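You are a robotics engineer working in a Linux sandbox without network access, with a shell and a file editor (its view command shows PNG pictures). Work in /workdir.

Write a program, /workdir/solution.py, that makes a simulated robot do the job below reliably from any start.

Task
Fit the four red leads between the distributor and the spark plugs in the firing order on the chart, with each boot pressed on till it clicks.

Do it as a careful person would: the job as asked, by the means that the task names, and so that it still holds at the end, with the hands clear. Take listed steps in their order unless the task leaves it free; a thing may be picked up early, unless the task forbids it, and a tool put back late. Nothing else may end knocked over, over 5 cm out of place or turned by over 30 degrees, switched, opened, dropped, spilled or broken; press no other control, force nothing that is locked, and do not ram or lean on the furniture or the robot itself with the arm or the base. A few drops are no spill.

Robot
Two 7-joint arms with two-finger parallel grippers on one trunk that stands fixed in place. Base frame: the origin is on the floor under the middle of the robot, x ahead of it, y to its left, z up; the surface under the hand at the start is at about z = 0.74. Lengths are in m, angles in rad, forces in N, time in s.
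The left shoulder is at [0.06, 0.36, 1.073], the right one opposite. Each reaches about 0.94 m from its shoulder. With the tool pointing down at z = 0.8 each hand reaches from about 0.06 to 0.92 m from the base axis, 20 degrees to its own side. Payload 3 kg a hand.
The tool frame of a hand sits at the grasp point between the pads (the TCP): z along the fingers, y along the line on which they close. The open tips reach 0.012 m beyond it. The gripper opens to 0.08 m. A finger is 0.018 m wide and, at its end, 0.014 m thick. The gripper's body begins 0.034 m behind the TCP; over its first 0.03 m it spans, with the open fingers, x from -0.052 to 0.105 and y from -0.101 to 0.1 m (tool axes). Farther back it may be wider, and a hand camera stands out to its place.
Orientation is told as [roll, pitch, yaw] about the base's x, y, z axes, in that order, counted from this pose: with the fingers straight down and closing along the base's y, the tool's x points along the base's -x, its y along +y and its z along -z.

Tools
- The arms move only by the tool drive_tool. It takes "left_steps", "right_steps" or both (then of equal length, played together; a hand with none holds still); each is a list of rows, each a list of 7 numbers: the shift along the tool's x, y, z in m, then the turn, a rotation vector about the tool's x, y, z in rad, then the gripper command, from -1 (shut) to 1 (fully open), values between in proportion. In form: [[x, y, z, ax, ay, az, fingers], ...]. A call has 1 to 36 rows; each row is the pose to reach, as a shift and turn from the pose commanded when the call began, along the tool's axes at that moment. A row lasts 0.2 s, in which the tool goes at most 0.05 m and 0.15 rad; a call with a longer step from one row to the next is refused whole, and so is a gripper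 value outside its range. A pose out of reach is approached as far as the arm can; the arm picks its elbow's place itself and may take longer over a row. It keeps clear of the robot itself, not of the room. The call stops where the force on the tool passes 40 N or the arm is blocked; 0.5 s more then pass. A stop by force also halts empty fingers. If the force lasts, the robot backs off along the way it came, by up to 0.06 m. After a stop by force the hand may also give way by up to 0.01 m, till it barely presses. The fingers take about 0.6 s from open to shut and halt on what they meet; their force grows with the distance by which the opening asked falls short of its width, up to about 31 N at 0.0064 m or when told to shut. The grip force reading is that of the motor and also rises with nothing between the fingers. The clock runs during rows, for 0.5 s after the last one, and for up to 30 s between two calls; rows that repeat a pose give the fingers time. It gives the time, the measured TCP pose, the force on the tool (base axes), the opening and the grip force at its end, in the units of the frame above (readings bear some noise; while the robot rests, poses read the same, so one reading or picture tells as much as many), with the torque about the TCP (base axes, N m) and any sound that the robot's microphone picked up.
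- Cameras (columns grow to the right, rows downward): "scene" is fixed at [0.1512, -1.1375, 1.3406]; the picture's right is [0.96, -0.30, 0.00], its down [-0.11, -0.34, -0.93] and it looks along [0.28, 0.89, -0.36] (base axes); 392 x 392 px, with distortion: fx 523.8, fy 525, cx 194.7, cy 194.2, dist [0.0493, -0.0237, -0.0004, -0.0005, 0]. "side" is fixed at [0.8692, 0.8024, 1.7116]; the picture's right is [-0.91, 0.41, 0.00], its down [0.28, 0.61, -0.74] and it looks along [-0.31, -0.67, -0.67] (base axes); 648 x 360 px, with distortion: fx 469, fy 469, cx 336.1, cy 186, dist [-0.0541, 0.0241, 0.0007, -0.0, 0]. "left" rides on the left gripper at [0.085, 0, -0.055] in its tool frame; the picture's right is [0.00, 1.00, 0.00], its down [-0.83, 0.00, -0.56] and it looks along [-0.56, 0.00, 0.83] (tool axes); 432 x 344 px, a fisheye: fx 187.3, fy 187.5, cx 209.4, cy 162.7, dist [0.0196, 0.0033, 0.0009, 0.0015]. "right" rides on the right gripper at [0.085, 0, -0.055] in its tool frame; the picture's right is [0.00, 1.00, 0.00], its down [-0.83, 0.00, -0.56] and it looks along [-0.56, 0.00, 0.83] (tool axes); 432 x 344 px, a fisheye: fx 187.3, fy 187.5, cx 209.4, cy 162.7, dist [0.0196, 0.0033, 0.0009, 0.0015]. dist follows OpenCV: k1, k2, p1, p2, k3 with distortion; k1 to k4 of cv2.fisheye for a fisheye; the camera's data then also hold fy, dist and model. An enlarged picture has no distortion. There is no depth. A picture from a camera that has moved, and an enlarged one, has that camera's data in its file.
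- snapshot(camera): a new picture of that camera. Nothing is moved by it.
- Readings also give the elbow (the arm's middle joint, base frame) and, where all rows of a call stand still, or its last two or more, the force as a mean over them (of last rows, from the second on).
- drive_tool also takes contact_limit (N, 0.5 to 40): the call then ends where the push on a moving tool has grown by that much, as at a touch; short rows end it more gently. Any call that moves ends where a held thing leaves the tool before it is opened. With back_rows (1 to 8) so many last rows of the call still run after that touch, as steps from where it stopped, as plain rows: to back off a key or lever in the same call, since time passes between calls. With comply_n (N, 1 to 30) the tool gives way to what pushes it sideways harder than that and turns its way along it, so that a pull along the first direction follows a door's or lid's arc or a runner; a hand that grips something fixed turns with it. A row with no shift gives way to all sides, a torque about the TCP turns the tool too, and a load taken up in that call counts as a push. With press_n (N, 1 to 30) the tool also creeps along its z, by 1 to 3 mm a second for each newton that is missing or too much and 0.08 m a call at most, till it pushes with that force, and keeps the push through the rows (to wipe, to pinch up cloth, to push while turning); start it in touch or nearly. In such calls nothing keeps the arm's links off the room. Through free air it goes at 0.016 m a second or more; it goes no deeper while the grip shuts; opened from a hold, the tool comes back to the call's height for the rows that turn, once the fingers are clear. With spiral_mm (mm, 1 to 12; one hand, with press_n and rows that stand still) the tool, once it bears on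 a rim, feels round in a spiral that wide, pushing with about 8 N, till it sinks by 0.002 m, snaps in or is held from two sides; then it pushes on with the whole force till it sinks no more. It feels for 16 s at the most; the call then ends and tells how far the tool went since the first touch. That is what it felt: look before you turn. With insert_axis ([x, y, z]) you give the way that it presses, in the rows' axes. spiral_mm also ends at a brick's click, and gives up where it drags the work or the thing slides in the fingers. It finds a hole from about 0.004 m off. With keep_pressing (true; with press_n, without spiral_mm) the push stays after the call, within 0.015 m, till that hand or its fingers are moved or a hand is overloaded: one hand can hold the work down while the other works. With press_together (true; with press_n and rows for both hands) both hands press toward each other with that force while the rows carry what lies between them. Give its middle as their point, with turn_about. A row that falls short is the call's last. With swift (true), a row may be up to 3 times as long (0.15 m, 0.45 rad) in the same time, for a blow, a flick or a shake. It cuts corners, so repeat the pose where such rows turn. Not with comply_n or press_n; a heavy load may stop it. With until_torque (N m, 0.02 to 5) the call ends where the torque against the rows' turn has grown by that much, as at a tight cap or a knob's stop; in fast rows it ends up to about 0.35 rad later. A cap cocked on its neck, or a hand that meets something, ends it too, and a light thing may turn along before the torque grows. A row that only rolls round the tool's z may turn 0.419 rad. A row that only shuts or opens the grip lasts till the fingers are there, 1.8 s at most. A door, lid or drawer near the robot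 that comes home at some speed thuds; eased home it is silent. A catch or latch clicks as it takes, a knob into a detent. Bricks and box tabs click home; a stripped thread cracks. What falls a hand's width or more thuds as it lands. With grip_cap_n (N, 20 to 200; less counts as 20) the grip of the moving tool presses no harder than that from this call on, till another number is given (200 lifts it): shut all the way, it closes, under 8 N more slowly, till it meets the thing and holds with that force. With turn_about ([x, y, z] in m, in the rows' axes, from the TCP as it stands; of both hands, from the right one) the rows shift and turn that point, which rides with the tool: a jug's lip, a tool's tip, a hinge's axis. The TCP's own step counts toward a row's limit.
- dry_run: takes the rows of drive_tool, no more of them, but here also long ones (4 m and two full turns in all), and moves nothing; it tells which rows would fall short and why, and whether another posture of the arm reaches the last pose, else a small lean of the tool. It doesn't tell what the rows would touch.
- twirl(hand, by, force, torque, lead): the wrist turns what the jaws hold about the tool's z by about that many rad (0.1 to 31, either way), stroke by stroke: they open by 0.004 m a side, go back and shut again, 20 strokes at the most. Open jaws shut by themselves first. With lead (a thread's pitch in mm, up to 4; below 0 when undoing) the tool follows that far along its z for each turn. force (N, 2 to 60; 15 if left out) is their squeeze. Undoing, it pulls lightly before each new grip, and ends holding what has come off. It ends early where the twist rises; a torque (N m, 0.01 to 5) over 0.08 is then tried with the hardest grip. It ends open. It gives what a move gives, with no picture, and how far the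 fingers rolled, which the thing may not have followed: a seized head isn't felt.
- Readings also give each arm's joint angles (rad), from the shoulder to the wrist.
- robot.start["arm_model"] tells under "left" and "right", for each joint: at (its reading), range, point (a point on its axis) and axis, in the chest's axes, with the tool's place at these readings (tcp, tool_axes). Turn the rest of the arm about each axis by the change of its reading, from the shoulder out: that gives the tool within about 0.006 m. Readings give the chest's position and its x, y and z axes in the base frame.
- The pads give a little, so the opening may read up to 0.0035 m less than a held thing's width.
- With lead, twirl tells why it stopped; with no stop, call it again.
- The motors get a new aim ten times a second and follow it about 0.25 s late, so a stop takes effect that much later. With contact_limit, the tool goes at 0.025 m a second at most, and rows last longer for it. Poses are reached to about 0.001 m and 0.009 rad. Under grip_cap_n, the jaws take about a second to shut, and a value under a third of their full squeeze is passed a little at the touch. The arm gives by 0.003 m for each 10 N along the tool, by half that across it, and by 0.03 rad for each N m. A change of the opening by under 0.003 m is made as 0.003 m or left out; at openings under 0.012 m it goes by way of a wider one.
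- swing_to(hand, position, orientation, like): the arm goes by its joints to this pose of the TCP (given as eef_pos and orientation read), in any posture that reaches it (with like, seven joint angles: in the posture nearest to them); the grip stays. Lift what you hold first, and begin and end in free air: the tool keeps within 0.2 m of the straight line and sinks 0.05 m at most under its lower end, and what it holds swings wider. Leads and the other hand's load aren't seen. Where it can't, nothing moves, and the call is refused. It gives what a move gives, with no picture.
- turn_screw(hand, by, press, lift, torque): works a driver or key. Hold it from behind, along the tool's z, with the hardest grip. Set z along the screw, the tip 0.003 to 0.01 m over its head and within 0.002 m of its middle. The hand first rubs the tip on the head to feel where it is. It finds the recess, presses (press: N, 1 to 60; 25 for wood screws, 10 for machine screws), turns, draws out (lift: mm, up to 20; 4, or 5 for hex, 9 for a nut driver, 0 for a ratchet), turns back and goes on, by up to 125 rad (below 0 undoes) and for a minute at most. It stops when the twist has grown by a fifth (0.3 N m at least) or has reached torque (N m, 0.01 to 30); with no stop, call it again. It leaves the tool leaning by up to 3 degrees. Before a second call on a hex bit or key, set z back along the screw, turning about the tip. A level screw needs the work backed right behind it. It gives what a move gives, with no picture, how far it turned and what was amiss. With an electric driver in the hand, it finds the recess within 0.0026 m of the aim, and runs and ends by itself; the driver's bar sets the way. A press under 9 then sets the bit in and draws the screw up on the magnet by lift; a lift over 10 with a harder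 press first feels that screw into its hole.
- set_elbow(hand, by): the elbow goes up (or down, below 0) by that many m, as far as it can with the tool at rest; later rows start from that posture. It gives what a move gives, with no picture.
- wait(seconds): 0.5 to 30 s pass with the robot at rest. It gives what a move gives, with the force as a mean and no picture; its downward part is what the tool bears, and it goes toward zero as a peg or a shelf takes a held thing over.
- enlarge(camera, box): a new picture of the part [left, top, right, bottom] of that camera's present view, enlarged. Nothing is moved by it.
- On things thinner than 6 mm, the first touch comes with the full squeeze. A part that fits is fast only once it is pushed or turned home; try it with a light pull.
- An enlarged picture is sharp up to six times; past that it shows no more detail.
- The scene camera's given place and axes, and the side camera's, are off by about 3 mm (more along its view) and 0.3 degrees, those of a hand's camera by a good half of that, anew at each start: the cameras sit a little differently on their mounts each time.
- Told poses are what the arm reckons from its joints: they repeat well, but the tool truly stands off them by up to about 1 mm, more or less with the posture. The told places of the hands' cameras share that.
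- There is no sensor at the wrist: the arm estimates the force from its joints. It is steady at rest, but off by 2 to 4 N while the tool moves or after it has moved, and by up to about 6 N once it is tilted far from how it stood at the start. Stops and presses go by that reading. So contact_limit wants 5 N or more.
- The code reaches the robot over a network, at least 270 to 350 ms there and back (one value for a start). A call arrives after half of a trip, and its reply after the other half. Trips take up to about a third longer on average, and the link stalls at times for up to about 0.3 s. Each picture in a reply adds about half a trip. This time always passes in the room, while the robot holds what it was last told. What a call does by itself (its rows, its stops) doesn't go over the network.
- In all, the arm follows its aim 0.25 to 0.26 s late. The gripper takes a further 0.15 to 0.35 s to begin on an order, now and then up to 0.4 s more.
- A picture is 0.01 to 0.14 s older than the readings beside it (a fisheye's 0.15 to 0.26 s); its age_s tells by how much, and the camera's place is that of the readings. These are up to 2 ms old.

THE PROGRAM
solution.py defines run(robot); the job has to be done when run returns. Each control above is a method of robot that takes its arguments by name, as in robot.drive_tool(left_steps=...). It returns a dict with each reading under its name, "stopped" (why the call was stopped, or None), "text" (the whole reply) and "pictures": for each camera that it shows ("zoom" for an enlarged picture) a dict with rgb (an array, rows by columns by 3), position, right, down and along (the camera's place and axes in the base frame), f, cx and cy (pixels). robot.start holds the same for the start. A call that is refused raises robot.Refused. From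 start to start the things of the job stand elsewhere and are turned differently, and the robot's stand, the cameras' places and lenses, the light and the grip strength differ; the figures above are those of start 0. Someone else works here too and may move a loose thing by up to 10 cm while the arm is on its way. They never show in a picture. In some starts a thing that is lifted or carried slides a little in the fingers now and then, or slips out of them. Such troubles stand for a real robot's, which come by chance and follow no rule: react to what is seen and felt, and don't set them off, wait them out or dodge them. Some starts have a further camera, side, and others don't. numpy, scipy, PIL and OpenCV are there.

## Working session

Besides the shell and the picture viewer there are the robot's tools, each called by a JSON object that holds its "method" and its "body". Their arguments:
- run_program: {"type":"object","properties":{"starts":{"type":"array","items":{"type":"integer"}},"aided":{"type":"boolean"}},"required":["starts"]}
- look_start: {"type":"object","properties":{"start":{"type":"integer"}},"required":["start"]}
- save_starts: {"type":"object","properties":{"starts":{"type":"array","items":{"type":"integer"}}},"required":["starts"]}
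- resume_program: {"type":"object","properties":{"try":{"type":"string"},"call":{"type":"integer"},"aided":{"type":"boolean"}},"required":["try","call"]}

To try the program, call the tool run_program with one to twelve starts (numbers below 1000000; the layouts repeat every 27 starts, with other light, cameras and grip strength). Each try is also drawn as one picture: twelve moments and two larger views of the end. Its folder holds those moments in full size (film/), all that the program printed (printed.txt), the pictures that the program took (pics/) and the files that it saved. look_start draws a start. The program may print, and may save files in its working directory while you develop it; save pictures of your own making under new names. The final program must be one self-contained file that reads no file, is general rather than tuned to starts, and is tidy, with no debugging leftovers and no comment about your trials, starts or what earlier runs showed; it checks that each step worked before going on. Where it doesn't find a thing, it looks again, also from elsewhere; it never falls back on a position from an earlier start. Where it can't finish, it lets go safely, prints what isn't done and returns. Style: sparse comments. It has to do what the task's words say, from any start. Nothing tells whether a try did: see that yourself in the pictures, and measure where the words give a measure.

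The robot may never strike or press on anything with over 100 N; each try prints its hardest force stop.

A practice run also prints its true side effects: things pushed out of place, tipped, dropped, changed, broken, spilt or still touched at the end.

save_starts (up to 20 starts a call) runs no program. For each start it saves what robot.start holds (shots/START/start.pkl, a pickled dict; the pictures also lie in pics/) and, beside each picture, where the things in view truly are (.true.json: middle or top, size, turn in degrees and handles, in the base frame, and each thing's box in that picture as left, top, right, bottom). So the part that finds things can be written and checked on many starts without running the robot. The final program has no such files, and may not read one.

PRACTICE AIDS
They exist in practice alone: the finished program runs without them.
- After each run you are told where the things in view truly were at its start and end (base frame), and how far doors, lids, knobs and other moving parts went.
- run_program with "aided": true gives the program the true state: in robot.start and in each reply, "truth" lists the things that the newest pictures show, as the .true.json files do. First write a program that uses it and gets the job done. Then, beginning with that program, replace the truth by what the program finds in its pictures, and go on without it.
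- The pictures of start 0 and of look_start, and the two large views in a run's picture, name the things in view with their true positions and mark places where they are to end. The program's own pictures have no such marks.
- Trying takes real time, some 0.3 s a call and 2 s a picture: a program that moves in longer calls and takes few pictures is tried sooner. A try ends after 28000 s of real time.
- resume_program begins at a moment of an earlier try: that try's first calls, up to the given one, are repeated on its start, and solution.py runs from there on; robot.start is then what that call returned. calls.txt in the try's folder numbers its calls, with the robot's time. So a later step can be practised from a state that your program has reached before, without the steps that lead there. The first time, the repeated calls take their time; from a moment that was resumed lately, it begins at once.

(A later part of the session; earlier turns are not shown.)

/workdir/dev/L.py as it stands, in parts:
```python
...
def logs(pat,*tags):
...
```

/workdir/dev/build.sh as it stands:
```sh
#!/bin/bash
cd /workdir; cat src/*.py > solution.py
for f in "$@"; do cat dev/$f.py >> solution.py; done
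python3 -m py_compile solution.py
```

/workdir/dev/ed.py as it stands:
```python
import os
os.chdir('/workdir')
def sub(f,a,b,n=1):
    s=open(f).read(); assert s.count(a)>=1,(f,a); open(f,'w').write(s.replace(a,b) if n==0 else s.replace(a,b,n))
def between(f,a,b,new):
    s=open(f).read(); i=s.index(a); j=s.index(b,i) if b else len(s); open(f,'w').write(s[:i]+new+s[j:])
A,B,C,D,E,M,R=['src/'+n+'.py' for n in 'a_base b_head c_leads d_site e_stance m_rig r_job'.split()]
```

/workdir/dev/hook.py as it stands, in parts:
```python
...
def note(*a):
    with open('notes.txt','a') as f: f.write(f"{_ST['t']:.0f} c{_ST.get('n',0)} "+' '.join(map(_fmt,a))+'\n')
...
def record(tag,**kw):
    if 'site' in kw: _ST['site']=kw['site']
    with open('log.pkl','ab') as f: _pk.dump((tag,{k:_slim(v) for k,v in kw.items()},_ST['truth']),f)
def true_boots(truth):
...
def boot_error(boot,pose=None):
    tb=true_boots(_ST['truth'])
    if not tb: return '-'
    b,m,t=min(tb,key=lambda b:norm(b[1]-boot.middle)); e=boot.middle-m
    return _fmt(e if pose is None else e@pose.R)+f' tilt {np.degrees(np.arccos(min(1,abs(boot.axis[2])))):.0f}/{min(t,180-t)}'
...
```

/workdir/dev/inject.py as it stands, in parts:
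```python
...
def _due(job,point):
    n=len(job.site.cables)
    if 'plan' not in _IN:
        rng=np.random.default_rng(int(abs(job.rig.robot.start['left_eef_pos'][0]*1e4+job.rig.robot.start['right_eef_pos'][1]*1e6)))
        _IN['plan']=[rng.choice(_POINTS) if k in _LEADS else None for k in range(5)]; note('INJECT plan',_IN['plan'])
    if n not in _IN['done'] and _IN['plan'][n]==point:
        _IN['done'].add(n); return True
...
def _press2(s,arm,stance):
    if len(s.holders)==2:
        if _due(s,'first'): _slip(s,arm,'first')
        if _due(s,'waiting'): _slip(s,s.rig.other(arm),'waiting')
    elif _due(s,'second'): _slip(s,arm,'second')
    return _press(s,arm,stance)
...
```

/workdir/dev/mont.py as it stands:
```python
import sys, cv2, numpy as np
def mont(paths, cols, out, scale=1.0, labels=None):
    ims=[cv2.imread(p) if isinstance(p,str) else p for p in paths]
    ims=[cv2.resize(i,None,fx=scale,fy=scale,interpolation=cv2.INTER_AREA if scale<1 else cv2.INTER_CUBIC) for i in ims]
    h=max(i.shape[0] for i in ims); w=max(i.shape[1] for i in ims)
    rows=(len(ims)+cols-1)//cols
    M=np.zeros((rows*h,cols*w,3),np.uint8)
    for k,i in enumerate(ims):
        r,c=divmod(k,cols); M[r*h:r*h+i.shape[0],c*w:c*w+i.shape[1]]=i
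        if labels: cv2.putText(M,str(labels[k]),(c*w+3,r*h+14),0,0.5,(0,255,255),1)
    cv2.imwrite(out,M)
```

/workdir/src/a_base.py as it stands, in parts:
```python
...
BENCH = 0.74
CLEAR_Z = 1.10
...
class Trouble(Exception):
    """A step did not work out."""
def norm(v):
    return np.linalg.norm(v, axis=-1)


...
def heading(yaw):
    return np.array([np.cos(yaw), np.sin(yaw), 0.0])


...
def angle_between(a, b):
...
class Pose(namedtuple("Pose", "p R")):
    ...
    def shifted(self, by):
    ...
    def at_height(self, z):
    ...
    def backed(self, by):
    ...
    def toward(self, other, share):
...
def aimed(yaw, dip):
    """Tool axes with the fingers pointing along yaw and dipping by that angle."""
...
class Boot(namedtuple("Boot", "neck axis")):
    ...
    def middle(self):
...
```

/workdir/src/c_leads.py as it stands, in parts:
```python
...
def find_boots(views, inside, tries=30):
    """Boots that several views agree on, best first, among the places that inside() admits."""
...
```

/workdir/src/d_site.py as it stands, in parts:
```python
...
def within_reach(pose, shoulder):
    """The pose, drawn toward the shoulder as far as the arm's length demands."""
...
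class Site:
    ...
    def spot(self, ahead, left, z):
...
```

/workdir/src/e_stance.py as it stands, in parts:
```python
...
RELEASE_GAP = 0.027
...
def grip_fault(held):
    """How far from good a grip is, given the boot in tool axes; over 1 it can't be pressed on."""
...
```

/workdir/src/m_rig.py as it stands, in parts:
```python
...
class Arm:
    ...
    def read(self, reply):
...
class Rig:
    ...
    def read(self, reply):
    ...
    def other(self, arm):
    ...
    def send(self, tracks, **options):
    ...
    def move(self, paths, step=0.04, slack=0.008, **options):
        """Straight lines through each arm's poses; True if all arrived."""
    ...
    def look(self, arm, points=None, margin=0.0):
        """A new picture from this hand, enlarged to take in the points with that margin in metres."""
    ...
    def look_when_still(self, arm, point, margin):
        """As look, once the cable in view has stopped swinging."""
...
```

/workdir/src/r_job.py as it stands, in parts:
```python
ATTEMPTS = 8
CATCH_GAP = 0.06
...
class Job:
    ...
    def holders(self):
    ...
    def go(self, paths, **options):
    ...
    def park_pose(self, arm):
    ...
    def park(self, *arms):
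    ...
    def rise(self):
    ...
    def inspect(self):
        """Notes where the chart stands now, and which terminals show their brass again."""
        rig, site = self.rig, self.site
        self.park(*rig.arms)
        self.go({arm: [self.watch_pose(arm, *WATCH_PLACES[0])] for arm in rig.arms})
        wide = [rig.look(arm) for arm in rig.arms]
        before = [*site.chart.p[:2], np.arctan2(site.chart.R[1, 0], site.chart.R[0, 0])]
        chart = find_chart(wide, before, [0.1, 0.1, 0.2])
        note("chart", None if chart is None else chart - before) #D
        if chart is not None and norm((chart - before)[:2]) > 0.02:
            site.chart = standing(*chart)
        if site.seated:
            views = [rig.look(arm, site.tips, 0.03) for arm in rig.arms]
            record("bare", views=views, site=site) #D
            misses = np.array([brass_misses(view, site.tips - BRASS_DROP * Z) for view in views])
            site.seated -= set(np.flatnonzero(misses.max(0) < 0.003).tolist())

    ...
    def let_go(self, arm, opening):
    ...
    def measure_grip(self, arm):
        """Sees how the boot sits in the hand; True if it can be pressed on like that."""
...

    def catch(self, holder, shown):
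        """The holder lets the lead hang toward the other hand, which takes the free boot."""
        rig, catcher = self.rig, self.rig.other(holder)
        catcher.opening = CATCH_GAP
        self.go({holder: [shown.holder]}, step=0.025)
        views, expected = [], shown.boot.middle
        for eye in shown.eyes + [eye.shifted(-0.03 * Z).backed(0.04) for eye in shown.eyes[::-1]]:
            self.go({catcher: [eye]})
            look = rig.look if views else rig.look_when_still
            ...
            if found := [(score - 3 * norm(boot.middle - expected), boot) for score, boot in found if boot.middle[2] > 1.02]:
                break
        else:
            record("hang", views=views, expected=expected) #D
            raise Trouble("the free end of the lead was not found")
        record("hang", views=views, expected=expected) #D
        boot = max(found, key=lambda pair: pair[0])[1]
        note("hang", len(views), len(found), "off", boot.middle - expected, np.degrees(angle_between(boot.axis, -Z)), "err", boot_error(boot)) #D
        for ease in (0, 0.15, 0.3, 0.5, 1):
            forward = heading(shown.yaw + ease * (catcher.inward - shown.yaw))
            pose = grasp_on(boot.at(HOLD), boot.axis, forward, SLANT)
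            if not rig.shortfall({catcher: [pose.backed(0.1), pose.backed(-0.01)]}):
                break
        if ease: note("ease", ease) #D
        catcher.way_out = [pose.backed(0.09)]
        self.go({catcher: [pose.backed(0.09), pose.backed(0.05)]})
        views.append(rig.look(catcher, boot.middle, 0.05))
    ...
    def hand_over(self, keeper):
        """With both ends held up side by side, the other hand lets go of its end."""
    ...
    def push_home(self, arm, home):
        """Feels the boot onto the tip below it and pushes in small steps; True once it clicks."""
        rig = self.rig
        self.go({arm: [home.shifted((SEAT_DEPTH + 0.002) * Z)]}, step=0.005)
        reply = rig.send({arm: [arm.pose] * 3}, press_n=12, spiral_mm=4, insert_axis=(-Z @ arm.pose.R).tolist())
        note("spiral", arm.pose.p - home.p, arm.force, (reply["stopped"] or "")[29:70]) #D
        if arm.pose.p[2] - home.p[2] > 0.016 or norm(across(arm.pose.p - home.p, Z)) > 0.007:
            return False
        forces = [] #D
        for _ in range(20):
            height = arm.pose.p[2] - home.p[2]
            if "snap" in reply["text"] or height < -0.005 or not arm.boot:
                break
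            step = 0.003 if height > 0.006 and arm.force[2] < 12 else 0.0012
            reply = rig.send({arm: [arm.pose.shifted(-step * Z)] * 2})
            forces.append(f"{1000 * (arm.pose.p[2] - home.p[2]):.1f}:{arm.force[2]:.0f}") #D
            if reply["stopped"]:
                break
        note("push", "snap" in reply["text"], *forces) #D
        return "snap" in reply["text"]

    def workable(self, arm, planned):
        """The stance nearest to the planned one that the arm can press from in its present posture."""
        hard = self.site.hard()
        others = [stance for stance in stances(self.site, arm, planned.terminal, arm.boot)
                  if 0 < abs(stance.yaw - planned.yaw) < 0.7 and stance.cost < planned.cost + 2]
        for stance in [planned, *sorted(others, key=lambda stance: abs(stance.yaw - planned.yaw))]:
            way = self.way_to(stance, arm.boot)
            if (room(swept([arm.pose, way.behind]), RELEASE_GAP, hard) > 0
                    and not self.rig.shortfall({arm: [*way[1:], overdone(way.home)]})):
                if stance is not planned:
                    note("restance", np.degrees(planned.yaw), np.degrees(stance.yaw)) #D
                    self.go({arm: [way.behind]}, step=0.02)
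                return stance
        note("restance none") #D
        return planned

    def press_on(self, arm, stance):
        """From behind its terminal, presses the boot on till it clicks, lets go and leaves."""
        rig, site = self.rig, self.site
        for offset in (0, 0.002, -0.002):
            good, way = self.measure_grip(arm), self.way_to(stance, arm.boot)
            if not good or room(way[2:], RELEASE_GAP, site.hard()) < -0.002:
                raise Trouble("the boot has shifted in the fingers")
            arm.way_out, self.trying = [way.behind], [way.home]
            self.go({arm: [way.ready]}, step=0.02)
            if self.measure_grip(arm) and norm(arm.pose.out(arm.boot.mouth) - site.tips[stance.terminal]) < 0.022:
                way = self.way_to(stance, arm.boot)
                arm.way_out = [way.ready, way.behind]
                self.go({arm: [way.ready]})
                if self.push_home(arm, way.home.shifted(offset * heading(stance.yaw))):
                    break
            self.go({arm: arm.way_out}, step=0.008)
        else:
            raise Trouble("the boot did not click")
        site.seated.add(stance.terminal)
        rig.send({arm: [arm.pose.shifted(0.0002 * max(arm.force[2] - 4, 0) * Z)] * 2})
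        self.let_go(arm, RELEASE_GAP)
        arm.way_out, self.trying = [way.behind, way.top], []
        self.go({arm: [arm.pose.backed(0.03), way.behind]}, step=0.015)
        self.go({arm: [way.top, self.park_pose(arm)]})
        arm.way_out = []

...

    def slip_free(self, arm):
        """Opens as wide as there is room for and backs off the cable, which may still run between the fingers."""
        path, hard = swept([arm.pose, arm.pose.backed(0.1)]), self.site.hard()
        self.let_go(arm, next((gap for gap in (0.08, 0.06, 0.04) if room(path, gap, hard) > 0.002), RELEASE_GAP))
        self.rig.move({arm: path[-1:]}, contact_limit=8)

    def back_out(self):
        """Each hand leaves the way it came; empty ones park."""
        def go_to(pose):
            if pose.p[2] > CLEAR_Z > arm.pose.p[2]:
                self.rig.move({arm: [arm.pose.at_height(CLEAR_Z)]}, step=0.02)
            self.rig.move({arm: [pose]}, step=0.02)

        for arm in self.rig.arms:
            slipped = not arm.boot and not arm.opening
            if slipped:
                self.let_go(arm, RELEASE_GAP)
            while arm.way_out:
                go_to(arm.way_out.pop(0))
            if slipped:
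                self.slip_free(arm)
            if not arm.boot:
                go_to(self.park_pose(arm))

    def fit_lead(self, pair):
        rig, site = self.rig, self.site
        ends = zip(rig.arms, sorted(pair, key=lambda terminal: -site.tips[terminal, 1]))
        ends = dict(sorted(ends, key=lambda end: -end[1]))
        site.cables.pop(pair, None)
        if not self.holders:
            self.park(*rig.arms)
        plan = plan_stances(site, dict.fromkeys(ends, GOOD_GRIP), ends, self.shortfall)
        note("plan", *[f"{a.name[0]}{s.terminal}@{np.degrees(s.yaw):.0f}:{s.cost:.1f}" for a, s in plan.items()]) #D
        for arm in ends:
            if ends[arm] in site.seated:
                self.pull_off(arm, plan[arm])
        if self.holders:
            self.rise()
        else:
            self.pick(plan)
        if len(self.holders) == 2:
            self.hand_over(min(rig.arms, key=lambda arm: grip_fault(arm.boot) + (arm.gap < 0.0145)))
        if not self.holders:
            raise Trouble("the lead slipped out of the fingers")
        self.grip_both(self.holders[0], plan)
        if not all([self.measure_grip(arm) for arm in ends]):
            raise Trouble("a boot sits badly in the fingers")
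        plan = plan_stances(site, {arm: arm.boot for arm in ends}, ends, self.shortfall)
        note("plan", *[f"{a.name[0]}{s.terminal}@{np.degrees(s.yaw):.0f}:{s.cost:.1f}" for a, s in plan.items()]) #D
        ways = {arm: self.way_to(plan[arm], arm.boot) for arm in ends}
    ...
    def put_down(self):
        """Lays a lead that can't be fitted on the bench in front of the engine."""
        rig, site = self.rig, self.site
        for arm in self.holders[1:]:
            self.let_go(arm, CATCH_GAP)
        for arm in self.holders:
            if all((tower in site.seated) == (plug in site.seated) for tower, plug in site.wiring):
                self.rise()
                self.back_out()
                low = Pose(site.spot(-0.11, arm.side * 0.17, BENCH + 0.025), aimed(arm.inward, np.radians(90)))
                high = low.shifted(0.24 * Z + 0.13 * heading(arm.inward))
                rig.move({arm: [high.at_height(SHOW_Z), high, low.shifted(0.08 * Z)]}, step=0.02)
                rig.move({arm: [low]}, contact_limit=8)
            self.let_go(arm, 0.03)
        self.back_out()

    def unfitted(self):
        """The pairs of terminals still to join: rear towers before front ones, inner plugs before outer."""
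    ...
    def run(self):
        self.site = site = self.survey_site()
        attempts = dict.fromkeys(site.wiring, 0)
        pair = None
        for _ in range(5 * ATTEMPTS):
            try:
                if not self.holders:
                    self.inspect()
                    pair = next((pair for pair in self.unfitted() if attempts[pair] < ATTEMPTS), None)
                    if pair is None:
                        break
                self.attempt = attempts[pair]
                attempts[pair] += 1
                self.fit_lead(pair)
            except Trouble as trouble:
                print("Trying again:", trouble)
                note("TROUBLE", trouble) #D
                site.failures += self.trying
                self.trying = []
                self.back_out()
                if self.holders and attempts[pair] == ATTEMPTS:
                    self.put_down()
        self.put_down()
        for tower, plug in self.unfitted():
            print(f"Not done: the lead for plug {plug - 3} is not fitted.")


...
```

```bash
cd /workdir; grep -h " pull " runs/034_*/notes.txt | head -24; cd dev; python3 - <<'E'
from L import *
from collections import Counter
C=Counter()
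for pat in ('030_*','034_*'):
  S={}
  for e in logs(pat,'bare'):
    for x in e.truth:
        if x['name']=='lead boot' and x['tilt'] in (0,1,2,3,4,177,178,179,180) and (0.83<x['centre'][2]<0.845 or 0.89<x['centre'][2]<0.905):
            S[(e.run,round(x['centre'][0]*50),round(x['centre'][1]*50+0.13))]=x['centre'][2]
  C.update(S.values()); print([k for k,v in S.items() if v in(0.836,0.837,0.838,0.897,0.898,0.899)])
print(sorted(C.items()))
E
```

```text
738 c458 pull [0.7 0.2 0.2] [5.90 -0.30 -2.30]
739 c459 pull [0.7 0.2 0.3] [7.30 0.00 -10.20]
741 c460 pull [0.7 0.2 0.4] [7.40 0.70 -13.60]
742 c461 pull [0.7 0.0 2.2] [8.00 0.70 -13.80]
743 c462 pull [0.4 -0.1 3.4] [7.60 0.60 -13.90]
744 c463 pull [1.0 -0.1 10.6] [3.20 2.60 -0.20]
1062 c647 pull [0.5 0.9 -0.3] [11.80 1.70 -5.50]
1064 c648 pull [0.5 0.9 -0.3] [12.50 1.50 -8.40]
1065 c649 pull [0.5 0.9 -0.3] [13.90 0.90 -13.40]
1066 c650 pull [0.5 0.9 -0.2] [14.60 0.80 -15.80]
1067 c651 pull [0.8 0.9 1.7] [14.50 1.00 -15.60]
1068 c652 pull [0.4 1.0 3.1] [14.80 0.80 -15.80]
1070 c653 pull [0.4 1.0 9.3] [10.60 2.10 -3.20]
449 c290 pull [0.1 -0.7 -0.1] [-2.70 -1.30 -2.60]
450 c291 pull [0.1 -0.7 -0.1] [-2.10 -2.20 -11.10]
452 c292 pull [0.1 -0.7 -0.1] [-1.80 -2.40 -15.60]
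453 c293 pull [0.2 -0.6 1.8] [-2.70 -1.20 -17.90]
454 c294 pull [0.2 -0.7 3.0] [-3.40 -1.40 -17.20]
455 c295 pull [0.2 -0.7 7.6] [-3.10 -2.30 -5.00]
352 c207 pull [-0.1 0.0 -0.0] [-1.50 -1.70 -6.30]
353 c208 pull [-0.1 0.0 -0.0] [-0.90 -1.40 -14.70]
354 c209 pull [-0.1 0.0 -0.0] [-1.50 0.40 -18.90]
355 c210 pull [-0.2 0.1 0.3] [-1.00 -2.10 -27.10]
357 c211 pull [-0.0 0.2 3.2] [-1.00 1.70 -21.70]
[]
[('034_9', 28, -7)]
[(0.834, 37), (0.835, 47), (0.837, 1), (0.895, 36), (0.896, 49)]
```

```bash
cd /workdir; for s in 6 4; do echo == $s; grep -vE "still|dry|LINK|chart|share|close|shut|near" runs/034_start$s/notes.txt | cut -c1-170 | awk -v s=$s '{n=substr($2,2)+0} (s==6 && n>=380 && n<760)||(s==4 && n>=400 && n<520)' | head -45; done
```

```text
== 6
653 c382 TROUBLE the free end of the lead was not found
658 c385 plan l5@-135:0.1 r1@15:0.2
680 c400 TROUBLE the free end of the lead was not found
685 c403 plan l5@-135:0.1 r1@15:0.2
702 c416 TROUBLE the free end of the lead was not found
707 c419 plan l5@-135:0.1 r1@15:0.2
725 c432 TROUBLE the free end of the lead was not found
730 c435 plan l5@-135:0.1 r1@15:0.2
747 c448 TROUBLE the free end of the lead was not found
752 c451 plan l5@-135:0.1 r1@15:0.2
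770 c464 TROUBLE the free end of the lead was not found
775 c467 plan l5@-135:0.1 r1@15:0.2
793 c480 TROUBLE the free end of the lead was not found
829 c492 relaxed right 0.0256
836 c499 plan l4@-90:0.0 r0@15:0.2
857 c510 relaxed left 0.0651
857 c511 pick 2 right 3.53 0.908 0 -2.5e-14 0.0558 [0.51 -0.21 0.76] err [0.6 -0.8 -0.0] tilt 90/90
892 c529 hang 2 1 off [-2.3 11.5 5.6] 16.6 err [0.5 -0.4 -1.5] tilt 17/16
924 c548 hang 2 1 off [6.6 3.9 -2.8] 13.5 err [0.6 0.1 0.2] tilt 13/13
932 c554 grip left 0.834 fault 0.0861 err [-0.2 0.5 0.5] tilt 45/46
932 c555 grip right 0.945 fault 0.095 err [-0.0 -0.5 -1.1] tilt 12/13
932 c556 plan l4@-90:0.0 r0@15:0.2
941 c559 grip left 0.845 fault 0.0825 err [0.8 0.1 -0.6] tilt 0/1
944 c561 grip left 0.858 fault 0.0796 err [0.9 -0.1 -1.1] tilt 0/1
953 c564 spiral [-0.3 1.5 5.2] [0.00 -0.70 1.70]  it sank and bears again, or is held from
964 c573 push True 5.2:4 5.2:6 5.2:9 5.2:11 5.0:16 4.5:17 4.5:18 4.1:21 1.2:17
974 c579 grip right 0.923 fault 0.0732 err [-0.8 -0.5 -0.8] tilt 0/1
977 c581 grip right 0.903 fault 0.0622 err [-0.5 0.1 -1.1] tilt 0/1
987 c584 spiral [-1.3 -0.3 5.3] [-1.70 0.90 0.50] : it sank and bears again, or is held fro
1000 c594 push True 5.3:2 5.3:5 5.3:7 5.3:12 5.0:13 4.7:16 4.2:18 4.2:20 1.5:16 0.0:16
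1016 c600 relaxed right 0.0196
== 4
660 c400 hang 2 1 off [39.4 -17.5 -0.9] 17.1 err [-0.6 -0.9 0.0] tilt 17/16
668 c406 grip left 0.939 fault 0.136 err [0.3 -0.3 -1.2] tilt 15/16
668 c407 grip right 0.784 fault 0.175 err [-1.7 1.8 0.5] tilt 45/47
668 c409 plan l5@-135:0.1 r1@15:0.2
674 c411 INJECT first left [0.54 0.07 0.90]
679 c413 INJECTED gap 0
679 c413 TROUBLE the lead slipped out of the fingers
693 c418 !! stopped in row 9 (left hand): the force on the tool passed its limit at 45 N (the readings are from after the stop); the commanded pose is now the measured on
693 c424 plan l5@-155:1.7 r1@-5:1.8
719 c437 hang 2 1 off [-10.4 -31.4 -71.8] 8.93 err [-0.2 1.7 2.1] tilt 9/8
739 c447 relaxed right 0.0192
752 c458 hang 2 1 off [-22.5 21.9 0.8] 13.8 err [2.9 3.1 -1.2] tilt 14/12
760 c464 grip left 0.854 fault 0.144 err [-0.4 -0.2 -1.1] tilt 45/45
760 c465 grip right 0.887 fault 0.241 err [-1.9 1.2 0.2] tilt 12/12
760 c468 plan l5@-155:1.7 r1@-5:1.8
766 c469 !! stopped in row 13 (right hand): the held thing left the tool; the commanded pose is now the measured one []
766 c469 TROUBLE the lead slipped out of the fingers
778 c473 !! stopped in row 14 (right hand): the force on the tool passed its limit at 41 N (the readings are from after the stop); the commanded pose is now the measured 
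778 c480 plan l5@-90:3.1 r1@35:4.0
787 c483 relaxed right 0.0188
803 c494 hang 4 1 off [17.5 78.0 80.0] 127 err [17.7 -113.1 -87.1] tilt 53/76
814 c498 TROUBLE the free end of the lead is no longer where it was seen
817 c499 !! stopped in row 3 (right hand): the arm was blocked; the commanded pose is now the measured one []
824 c506 plan l5@-90:3.1 r1@35:4.0
831 c509 relaxed right 0.0207
```

View /workdir/runs/034_start6/film.png

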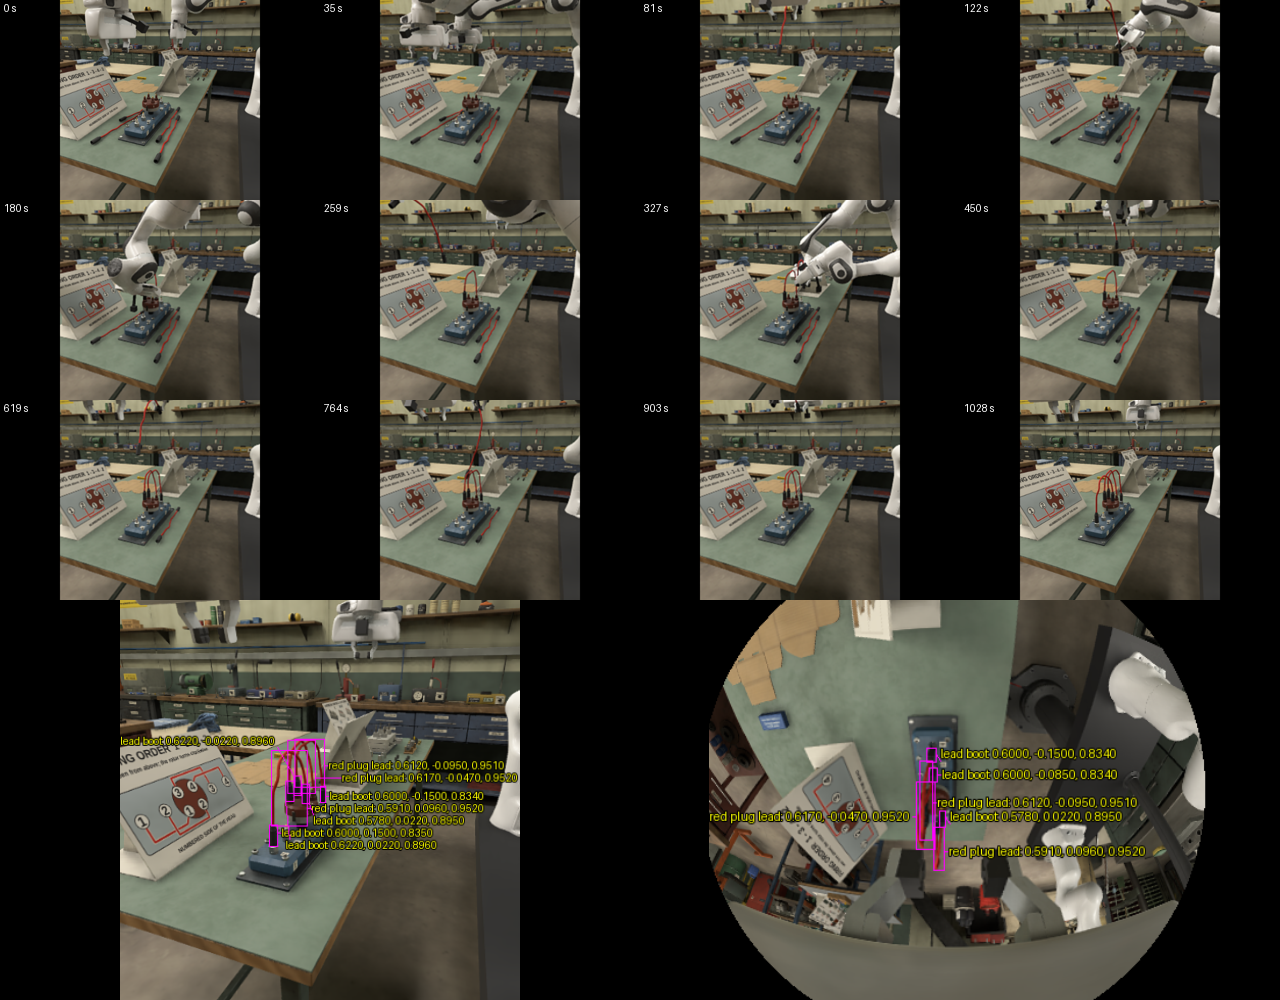

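```bash
cd /workdir/dev; python3 - <<'E'
from L import *
for pat in ('034_start6','034_start4'):
  for e in logs(pat,'hang'):
    if len(e.views)<4: continue
    tb=[m for b,m,t in true_boots(e.truth) if m[2]>0.92]
    f=find_boots(e.views,lambda p:norm(p-e.expected)<0.24,10)
    print(e.run,e.i,'exp',e.expected.round(2),'true',[m.round(2).tolist() for m in tb],'found',[(round(s,2),b.middle.round(2).tolist(),round(b.axis[2],2)) for s,b in f if b.middle[2]>0.93])
E
```

```text
034_6 7 exp [0.6  0.09 1.11] true [[0.63, -0.03, 0.99], [0.6, -0.11, 1.31]] found [(np.float64(0.62), [0.63, -0.03, 0.99], np.float64(-0.94))]
034_6 8 exp [0.6  0.09 1.11] true [[0.63, -0.03, 0.99], [0.6, -0.11, 1.31]] found [(np.float64(0.62), [0.63, -0.02, 0.99], np.float64(-0.94))]
034_6 9 exp [0.6  0.09 1.11] true [[0.63, -0.03, 0.99], [0.6, -0.11, 1.31]] found [(np.float64(0.62), [0.63, -0.03, 0.99], np.float64(-0.94))]
034_6 10 exp [0.6  0.09 1.11] true [[0.63, -0.03, 0.99], [0.6, -0.11, 1.31]] found []
034_6 11 exp [0.6  0.09 1.11] true [[0.63, -0.03, 0.99], [0.6, -0.11, 1.31]] found []
034_6 12 exp [0.6  0.09 1.11] true [[0.63, -0.03, 0.99], [0.6, -0.11, 1.31]] found [(np.float64(0.6), [0.63, -0.02, 0.99], np.float64(-0.94))]
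034_6 13 exp [0.6  0.09 1.11] true [[0.63, -0.03, 0.99], [0.6, -0.11, 1.31]] found [(np.float64(0.59), [0.63, -0.03, 0.99], np.float64(-0.94))]
034_4 10 exp [ 0.5  -0.14  1.11] true [[0.5, 0.05, 1.28], [0.51, -0.09, 1.0]] found [(np.float64(0.7), [0.51, -0.09, 1.0], np.float64(-1.0))]
034_4 11 exp [ 0.5  -0.14  1.11] true [[0.5, 0.05, 1.28], [0.51, -0.08, 1.0]] found [(np.float64(0.68), [0.51, -0.09, 1.0], np.float64(-1.0))]
034_4 12 exp [ 0.5  -0.14  1.11] true [[0.5, 0.05, 1.28], [0.51, -0.08, 1.0]] found [(np.float64(0.67), [0.51, -0.09, 1.0], np.float64(-1.0))]
034_4 13 exp [ 0.5  -0.14  1.11] true [[0.5, 0.05, 1.28], [0.51, -0.08, 1.0]] found [(np.float64(0.66), [0.51, -0.09, 1.0], np.float64(-1.0))]
034_4 14 exp [ 0.5  -0.14  1.11] true [[0.5, 0.05, 1.28], [0.51, -0.08, 1.0]] found [(np.float64(0.68), [0.51, -0.08, 1.0], np.float64(-1.0))]
```

```bash
cd /workdir; python3 - <<'E'
exec(open('/workdir/dev/ed.py').read())
sub(R,"ATTEMPTS = 8","ATTEMPTS = 12")
between(R,"    def catch(self, holder, shown):","        for ease in (0,",'''    def free_end(self, holder, shown):
        """The boot that hangs from the holder's hand, if the other hand finds it, and that hand's views."""
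        rig, catcher, expected = self.rig, self.rig.other(holder), shown.boot.middle
        eyes = shown.eyes + [eye.shifted(-0.03 * Z).backed(0.04) for eye in shown.eyes[::-1]]
        self.go({catcher: eyes[:1]})
        views = [rig.look_when_still(catcher, expected, 0.07)]
        for eye, margin, radius in zip(eyes[1:], (0.095, 0.15, 0.17), (0.12, 0.18, 0.26)):
            self.go({catcher: [eye]})
            views.append(rig.look(catcher, expected, margin))
            found = [(score - 3 * norm(boot.middle - expected), boot)
                     for score, boot in find_boots(views, lambda points: norm(points - expected) < radius, 10)
                     if boot.middle[2] > 0.95 and boot.axis[2] < -0.2 and norm(boot.middle - holder.pose.p) > 0.07]
            if found:
                record("hang", views=views, expected=expected) #D
                return max(found, key=lambda pair: pair[0])[1], views
        record("hang", views=views, expected=expected) #D
        return None, views

    def catch(self, holder, shown):
        """The holder lets the lead hang toward the other hand, which takes the free boot."""
        rig, catcher, expected = self.rig, self.rig.other(holder), shown.boot.middle
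        catcher.opening = CATCH_GAP
        self.go({holder: [shown.holder]}, step=0.025)
        boot, views = self.free_end(holder, shown)
        if boot is None or norm(boot.middle - expected) > 0.07:
            hanging = boot.middle if boot else (expected + holder.pose.p - 0.34 * Z) / 2
            note("adapt", boot is not None, expected - hanging) #D
            better = within_reach(holder.pose.shifted(0.8 * (expected - hanging)), holder.shoulder)
            self.go({catcher: [shown.eyes[0].backed(0.04)], holder: [better]}, step=0.02, slack=0.04)
            boot, views = self.free_end(holder, shown)
        if boot is None or boot.middle[2] < 1.03:
            raise Trouble("the free end of the lead was not found")
        note("hang", len(views), "off", boot.middle - expected, np.degrees(angle_between(boot.axis, -Z)), "err", boot_error(boot)) #D
''')
between(R,"        forces = [] #D","    def workable",'''        forces = [] #D
        aim = arm.pose.p[2]
        for _ in range(20):
            height = arm.pose.p[2] - home.p[2]
            if "snap" in reply["text"] or height < -0.005 or not arm.boot:
                break
            step = 0.003 if height > 0.006 and arm.force[2] < 12 else 0.0012
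            reply, aim = rig.send({arm: [arm.pose.shifted(-step * Z)] * 2}), aim - step
            forces.append(f"{1000 * (arm.pose.p[2] - home.p[2]):.1f}:{arm.force[2]:.0f}") #D
            if reply["stopped"]:
                break
        note("push", "snap" in reply["text"], *forces) #D
        if "snap" not in reply["text"]:
            return False
        if arm.force[2] < 25 and not reply["stopped"]:
            rig.send({arm: [arm.pose.shifted(-0.0012 * Z)] * 2})
            aim -= 0.0012
        note("pressed", arm.pose.p[2] - home.p[2], arm.force[2], arm.pose.p[2] - aim) #D
        # Most of the push is taken off, so that the hand doesn't spring forward as it opens.
        relief = min(0.0002 * (arm.force[2] - 4), 0.6 * (arm.pose.p[2] - aim))
        rig.send({arm: [arm.pose.shifted(max(relief, 0) * Z)] * 2})
        note("relieved", arm.pose.p[2] - home.p[2], arm.force[2]) #D
        return True

''')
sub(R,"        rig.send({arm: [arm.pose.shifted(0.0002 * max(arm.force[2] - 4, 0) * Z)] * 2})\n","")
sub(R,'''        rig, site = self.rig, self.site
        for offset in (0, 0.002''','''        site = self.site
        for offset in (0, 0.002''')
between(R,"    def slip_free(self, arm):","    def fit_lead",'''    def slip_free(self, arm):
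        """Draws an emptied hand off the cable, which may still run between its fingers."""
        rig, outward = self.rig, -heading(arm.inward)
        if self.holders:
            self.rise()
        rig.move({arm: [arm.pose.at_height(max(arm.pose.p[2], 1.0))]}, step=0.02)
        self.let_go(arm, 0.08)
        start = arm.pose.p + 0.05 * outward
        away = np.append(self.park_pose(arm).p[:2], np.clip(start[2], 1.15, 1.22))
        # With the fingers pointing down, a boot can slide through between them.
        for swing in (0, 0.5, -0.5, 0):
            tilt = aimed(arm.inward + swing, np.radians(115))
            rig.move({arm: [within_reach(Pose(start, tilt), arm.shoulder)]}, step=0.02, contact_limit=12)
            if rig.move({arm: [Pose(away, tilt)]}, contact_limit=10):
                break
            note("hooked", arm.pose.p, arm.force) #D
            start = arm.pose.p - 0.02 * outward

    def back_out(self):
        """Each hand leaves the way it came; empty ones park."""
        def go_to(arm, pose):
            if pose.p[2] > CLEAR_Z > arm.pose.p[2]:
                self.rig.move({arm: [arm.pose.at_height(CLEAR_Z)]}, step=0.02)
            self.rig.move({arm: [pose]}, step=0.02)

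        emptied = [arm for arm in self.rig.arms if not arm.boot and not arm.opening]
        for arm in self.rig.arms:
            if arm in emptied:
                self.let_go(arm, RELEASE_GAP)
            while arm.way_out:
                go_to(arm, arm.way_out.pop(0))
        for arm in emptied:
            self.slip_free(arm)
        for arm in self.rig.arms:
            if not arm.boot:
                go_to(arm, self.park_pose(arm))

''')
sub(R,"self.hand_over(min(rig.arms, key=lambda arm: grip_fault(arm.boot) + (arm.gap < 0.0145)))",
 "self.hand_over(min(rig.arms, key=lambda arm: (not self.measure_grip(arm), arm.gap < 0.0145, grip_fault(arm.boot))))")
between(R,"                low = Pose(site.spot(-0.11","            self.let_go(arm, 0.03)",'''                low = Pose(site.spot(-0.11, arm.side * 0.25, BENCH + 0.025), aimed(arm.inward, np.radians(90)))
                high = low.shifted(0.38 * Z + 0.3 * heading(arm.inward))
                rig.move({arm: [high.at_height(1.22), high, high.toward(low, 0.8)]}, step=0.02)
                rig.move({arm: [low]}, contact_limit=8)
''')
between(R,"        pair = None\n","        self.put_down()\n        for tower",'''        pair, stuck = None, 0
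        for _ in range(5 * ATTEMPTS):
            try:
                if not self.holders:
                    self.inspect()
                    pair, stuck = next((pair for pair in self.unfitted() if attempts[pair] < ATTEMPTS), None), 0
                    if pair is None:
                        break
                self.attempt = attempts[pair]
                attempts[pair] += 1
                self.fit_lead(pair)
            except Trouble as trouble:
                print("Trying again:", trouble)
                note("TROUBLE", trouble) #D
                site.failures += self.trying
                self.trying, stuck = [], stuck + 1
                self.back_out()
                if self.holders and (stuck == 5 or attempts[pair] == ATTEMPTS):
                    self.put_down()
''')
E
sed -i "s/_POINTS=.*/_POINTS=['high','show2','first','first','waiting','waiting','second']; _LEADS=(0,1,2,3)/" dev/inject.py; dev/build.sh hook inject; grep -n "def put_down" -A18 src/r_job.py
```

```text
456:    def put_down(self):
457-        """Lays a lead that can't be fitted on the bench in front of the engine."""
458-        rig, site = self.rig, self.site
459-        for arm in self.holders[1:]:
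460-            self.let_go(arm, CATCH_GAP)
461-        for arm in self.holders:
462-            if all((tower in site.seated) == (plug in site.seated) for tower, plug in site.wiring):
463-                self.rise()
464-                self.back_out()
465-                low = Pose(site.spot(-0.11, arm.side * 0.25, BENCH + 0.025), aimed(arm.inward, np.radians(90)))
466-                high = low.shifted(0.38 * Z + 0.3 * heading(arm.inward))
467-                rig.move({arm: [high.at_height(1.22), high, high.toward(low, 0.8)]}, step=0.02)
468-                rig.move({arm: [low]}, contact_limit=8)
469-            self.let_go(arm, 0.03)
470-        self.back_out()
471-
472-    def unfitted(self):
473-        """The pairs of terminals still to join: rear towers before front ones, inner plugs before outer."""
474-        return sorted((pair for pair in self.site.wiring if not self.site.seated.issuperset(pair)),
```

```bash
cd /workdir; python3 - <<'E'
exec(open('/workdir/dev/ed.py').read())
between(R,"    def put_down(self):","    def unfitted",'''    def put_down(self, pair):
        """Lays a lead that can't be fitted in front of the engine, or lets it hang from its seated end."""
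        rig, site = self.rig, self.site
        for arm in self.holders[site.seated.isdisjoint(pair):]:
            arm.boot = None
        self.back_out()
        for arm in self.holders:
            low = Pose(site.spot(-0.11, arm.side * 0.25, BENCH + 0.025), aimed(arm.inward, np.radians(90)))
            high = low.shifted(0.38 * Z + 0.3 * heading(arm.inward))
            self.rise()
            rig.move({arm: [high.at_height(1.22), high, high.toward(low, 0.8)]}, step=0.02)
            rig.move({arm: [low]}, contact_limit=8)
            self.let_go(arm, 0.03)
            self.back_out()

''')
sub(R,"                    self.put_down()\n        self.put_down()\n","                    self.put_down(pair)\n        self.put_down(pair or ())\n")
sub('dev/inject.py',"        if _due(s,'waiting')","""        if _due(s,'stuck'):
            note('INJECT stuck'); s.put_down(next(p for p in s.site.wiring if stance.terminal in p)); raise Trouble('injected')
        if _due(s,'waiting')""")
sub('dev/inject.py',"'waiting','waiting',","'waiting','waiting','stuck',")
E
dev/build.sh hook inject
```

```text
(no output)
```

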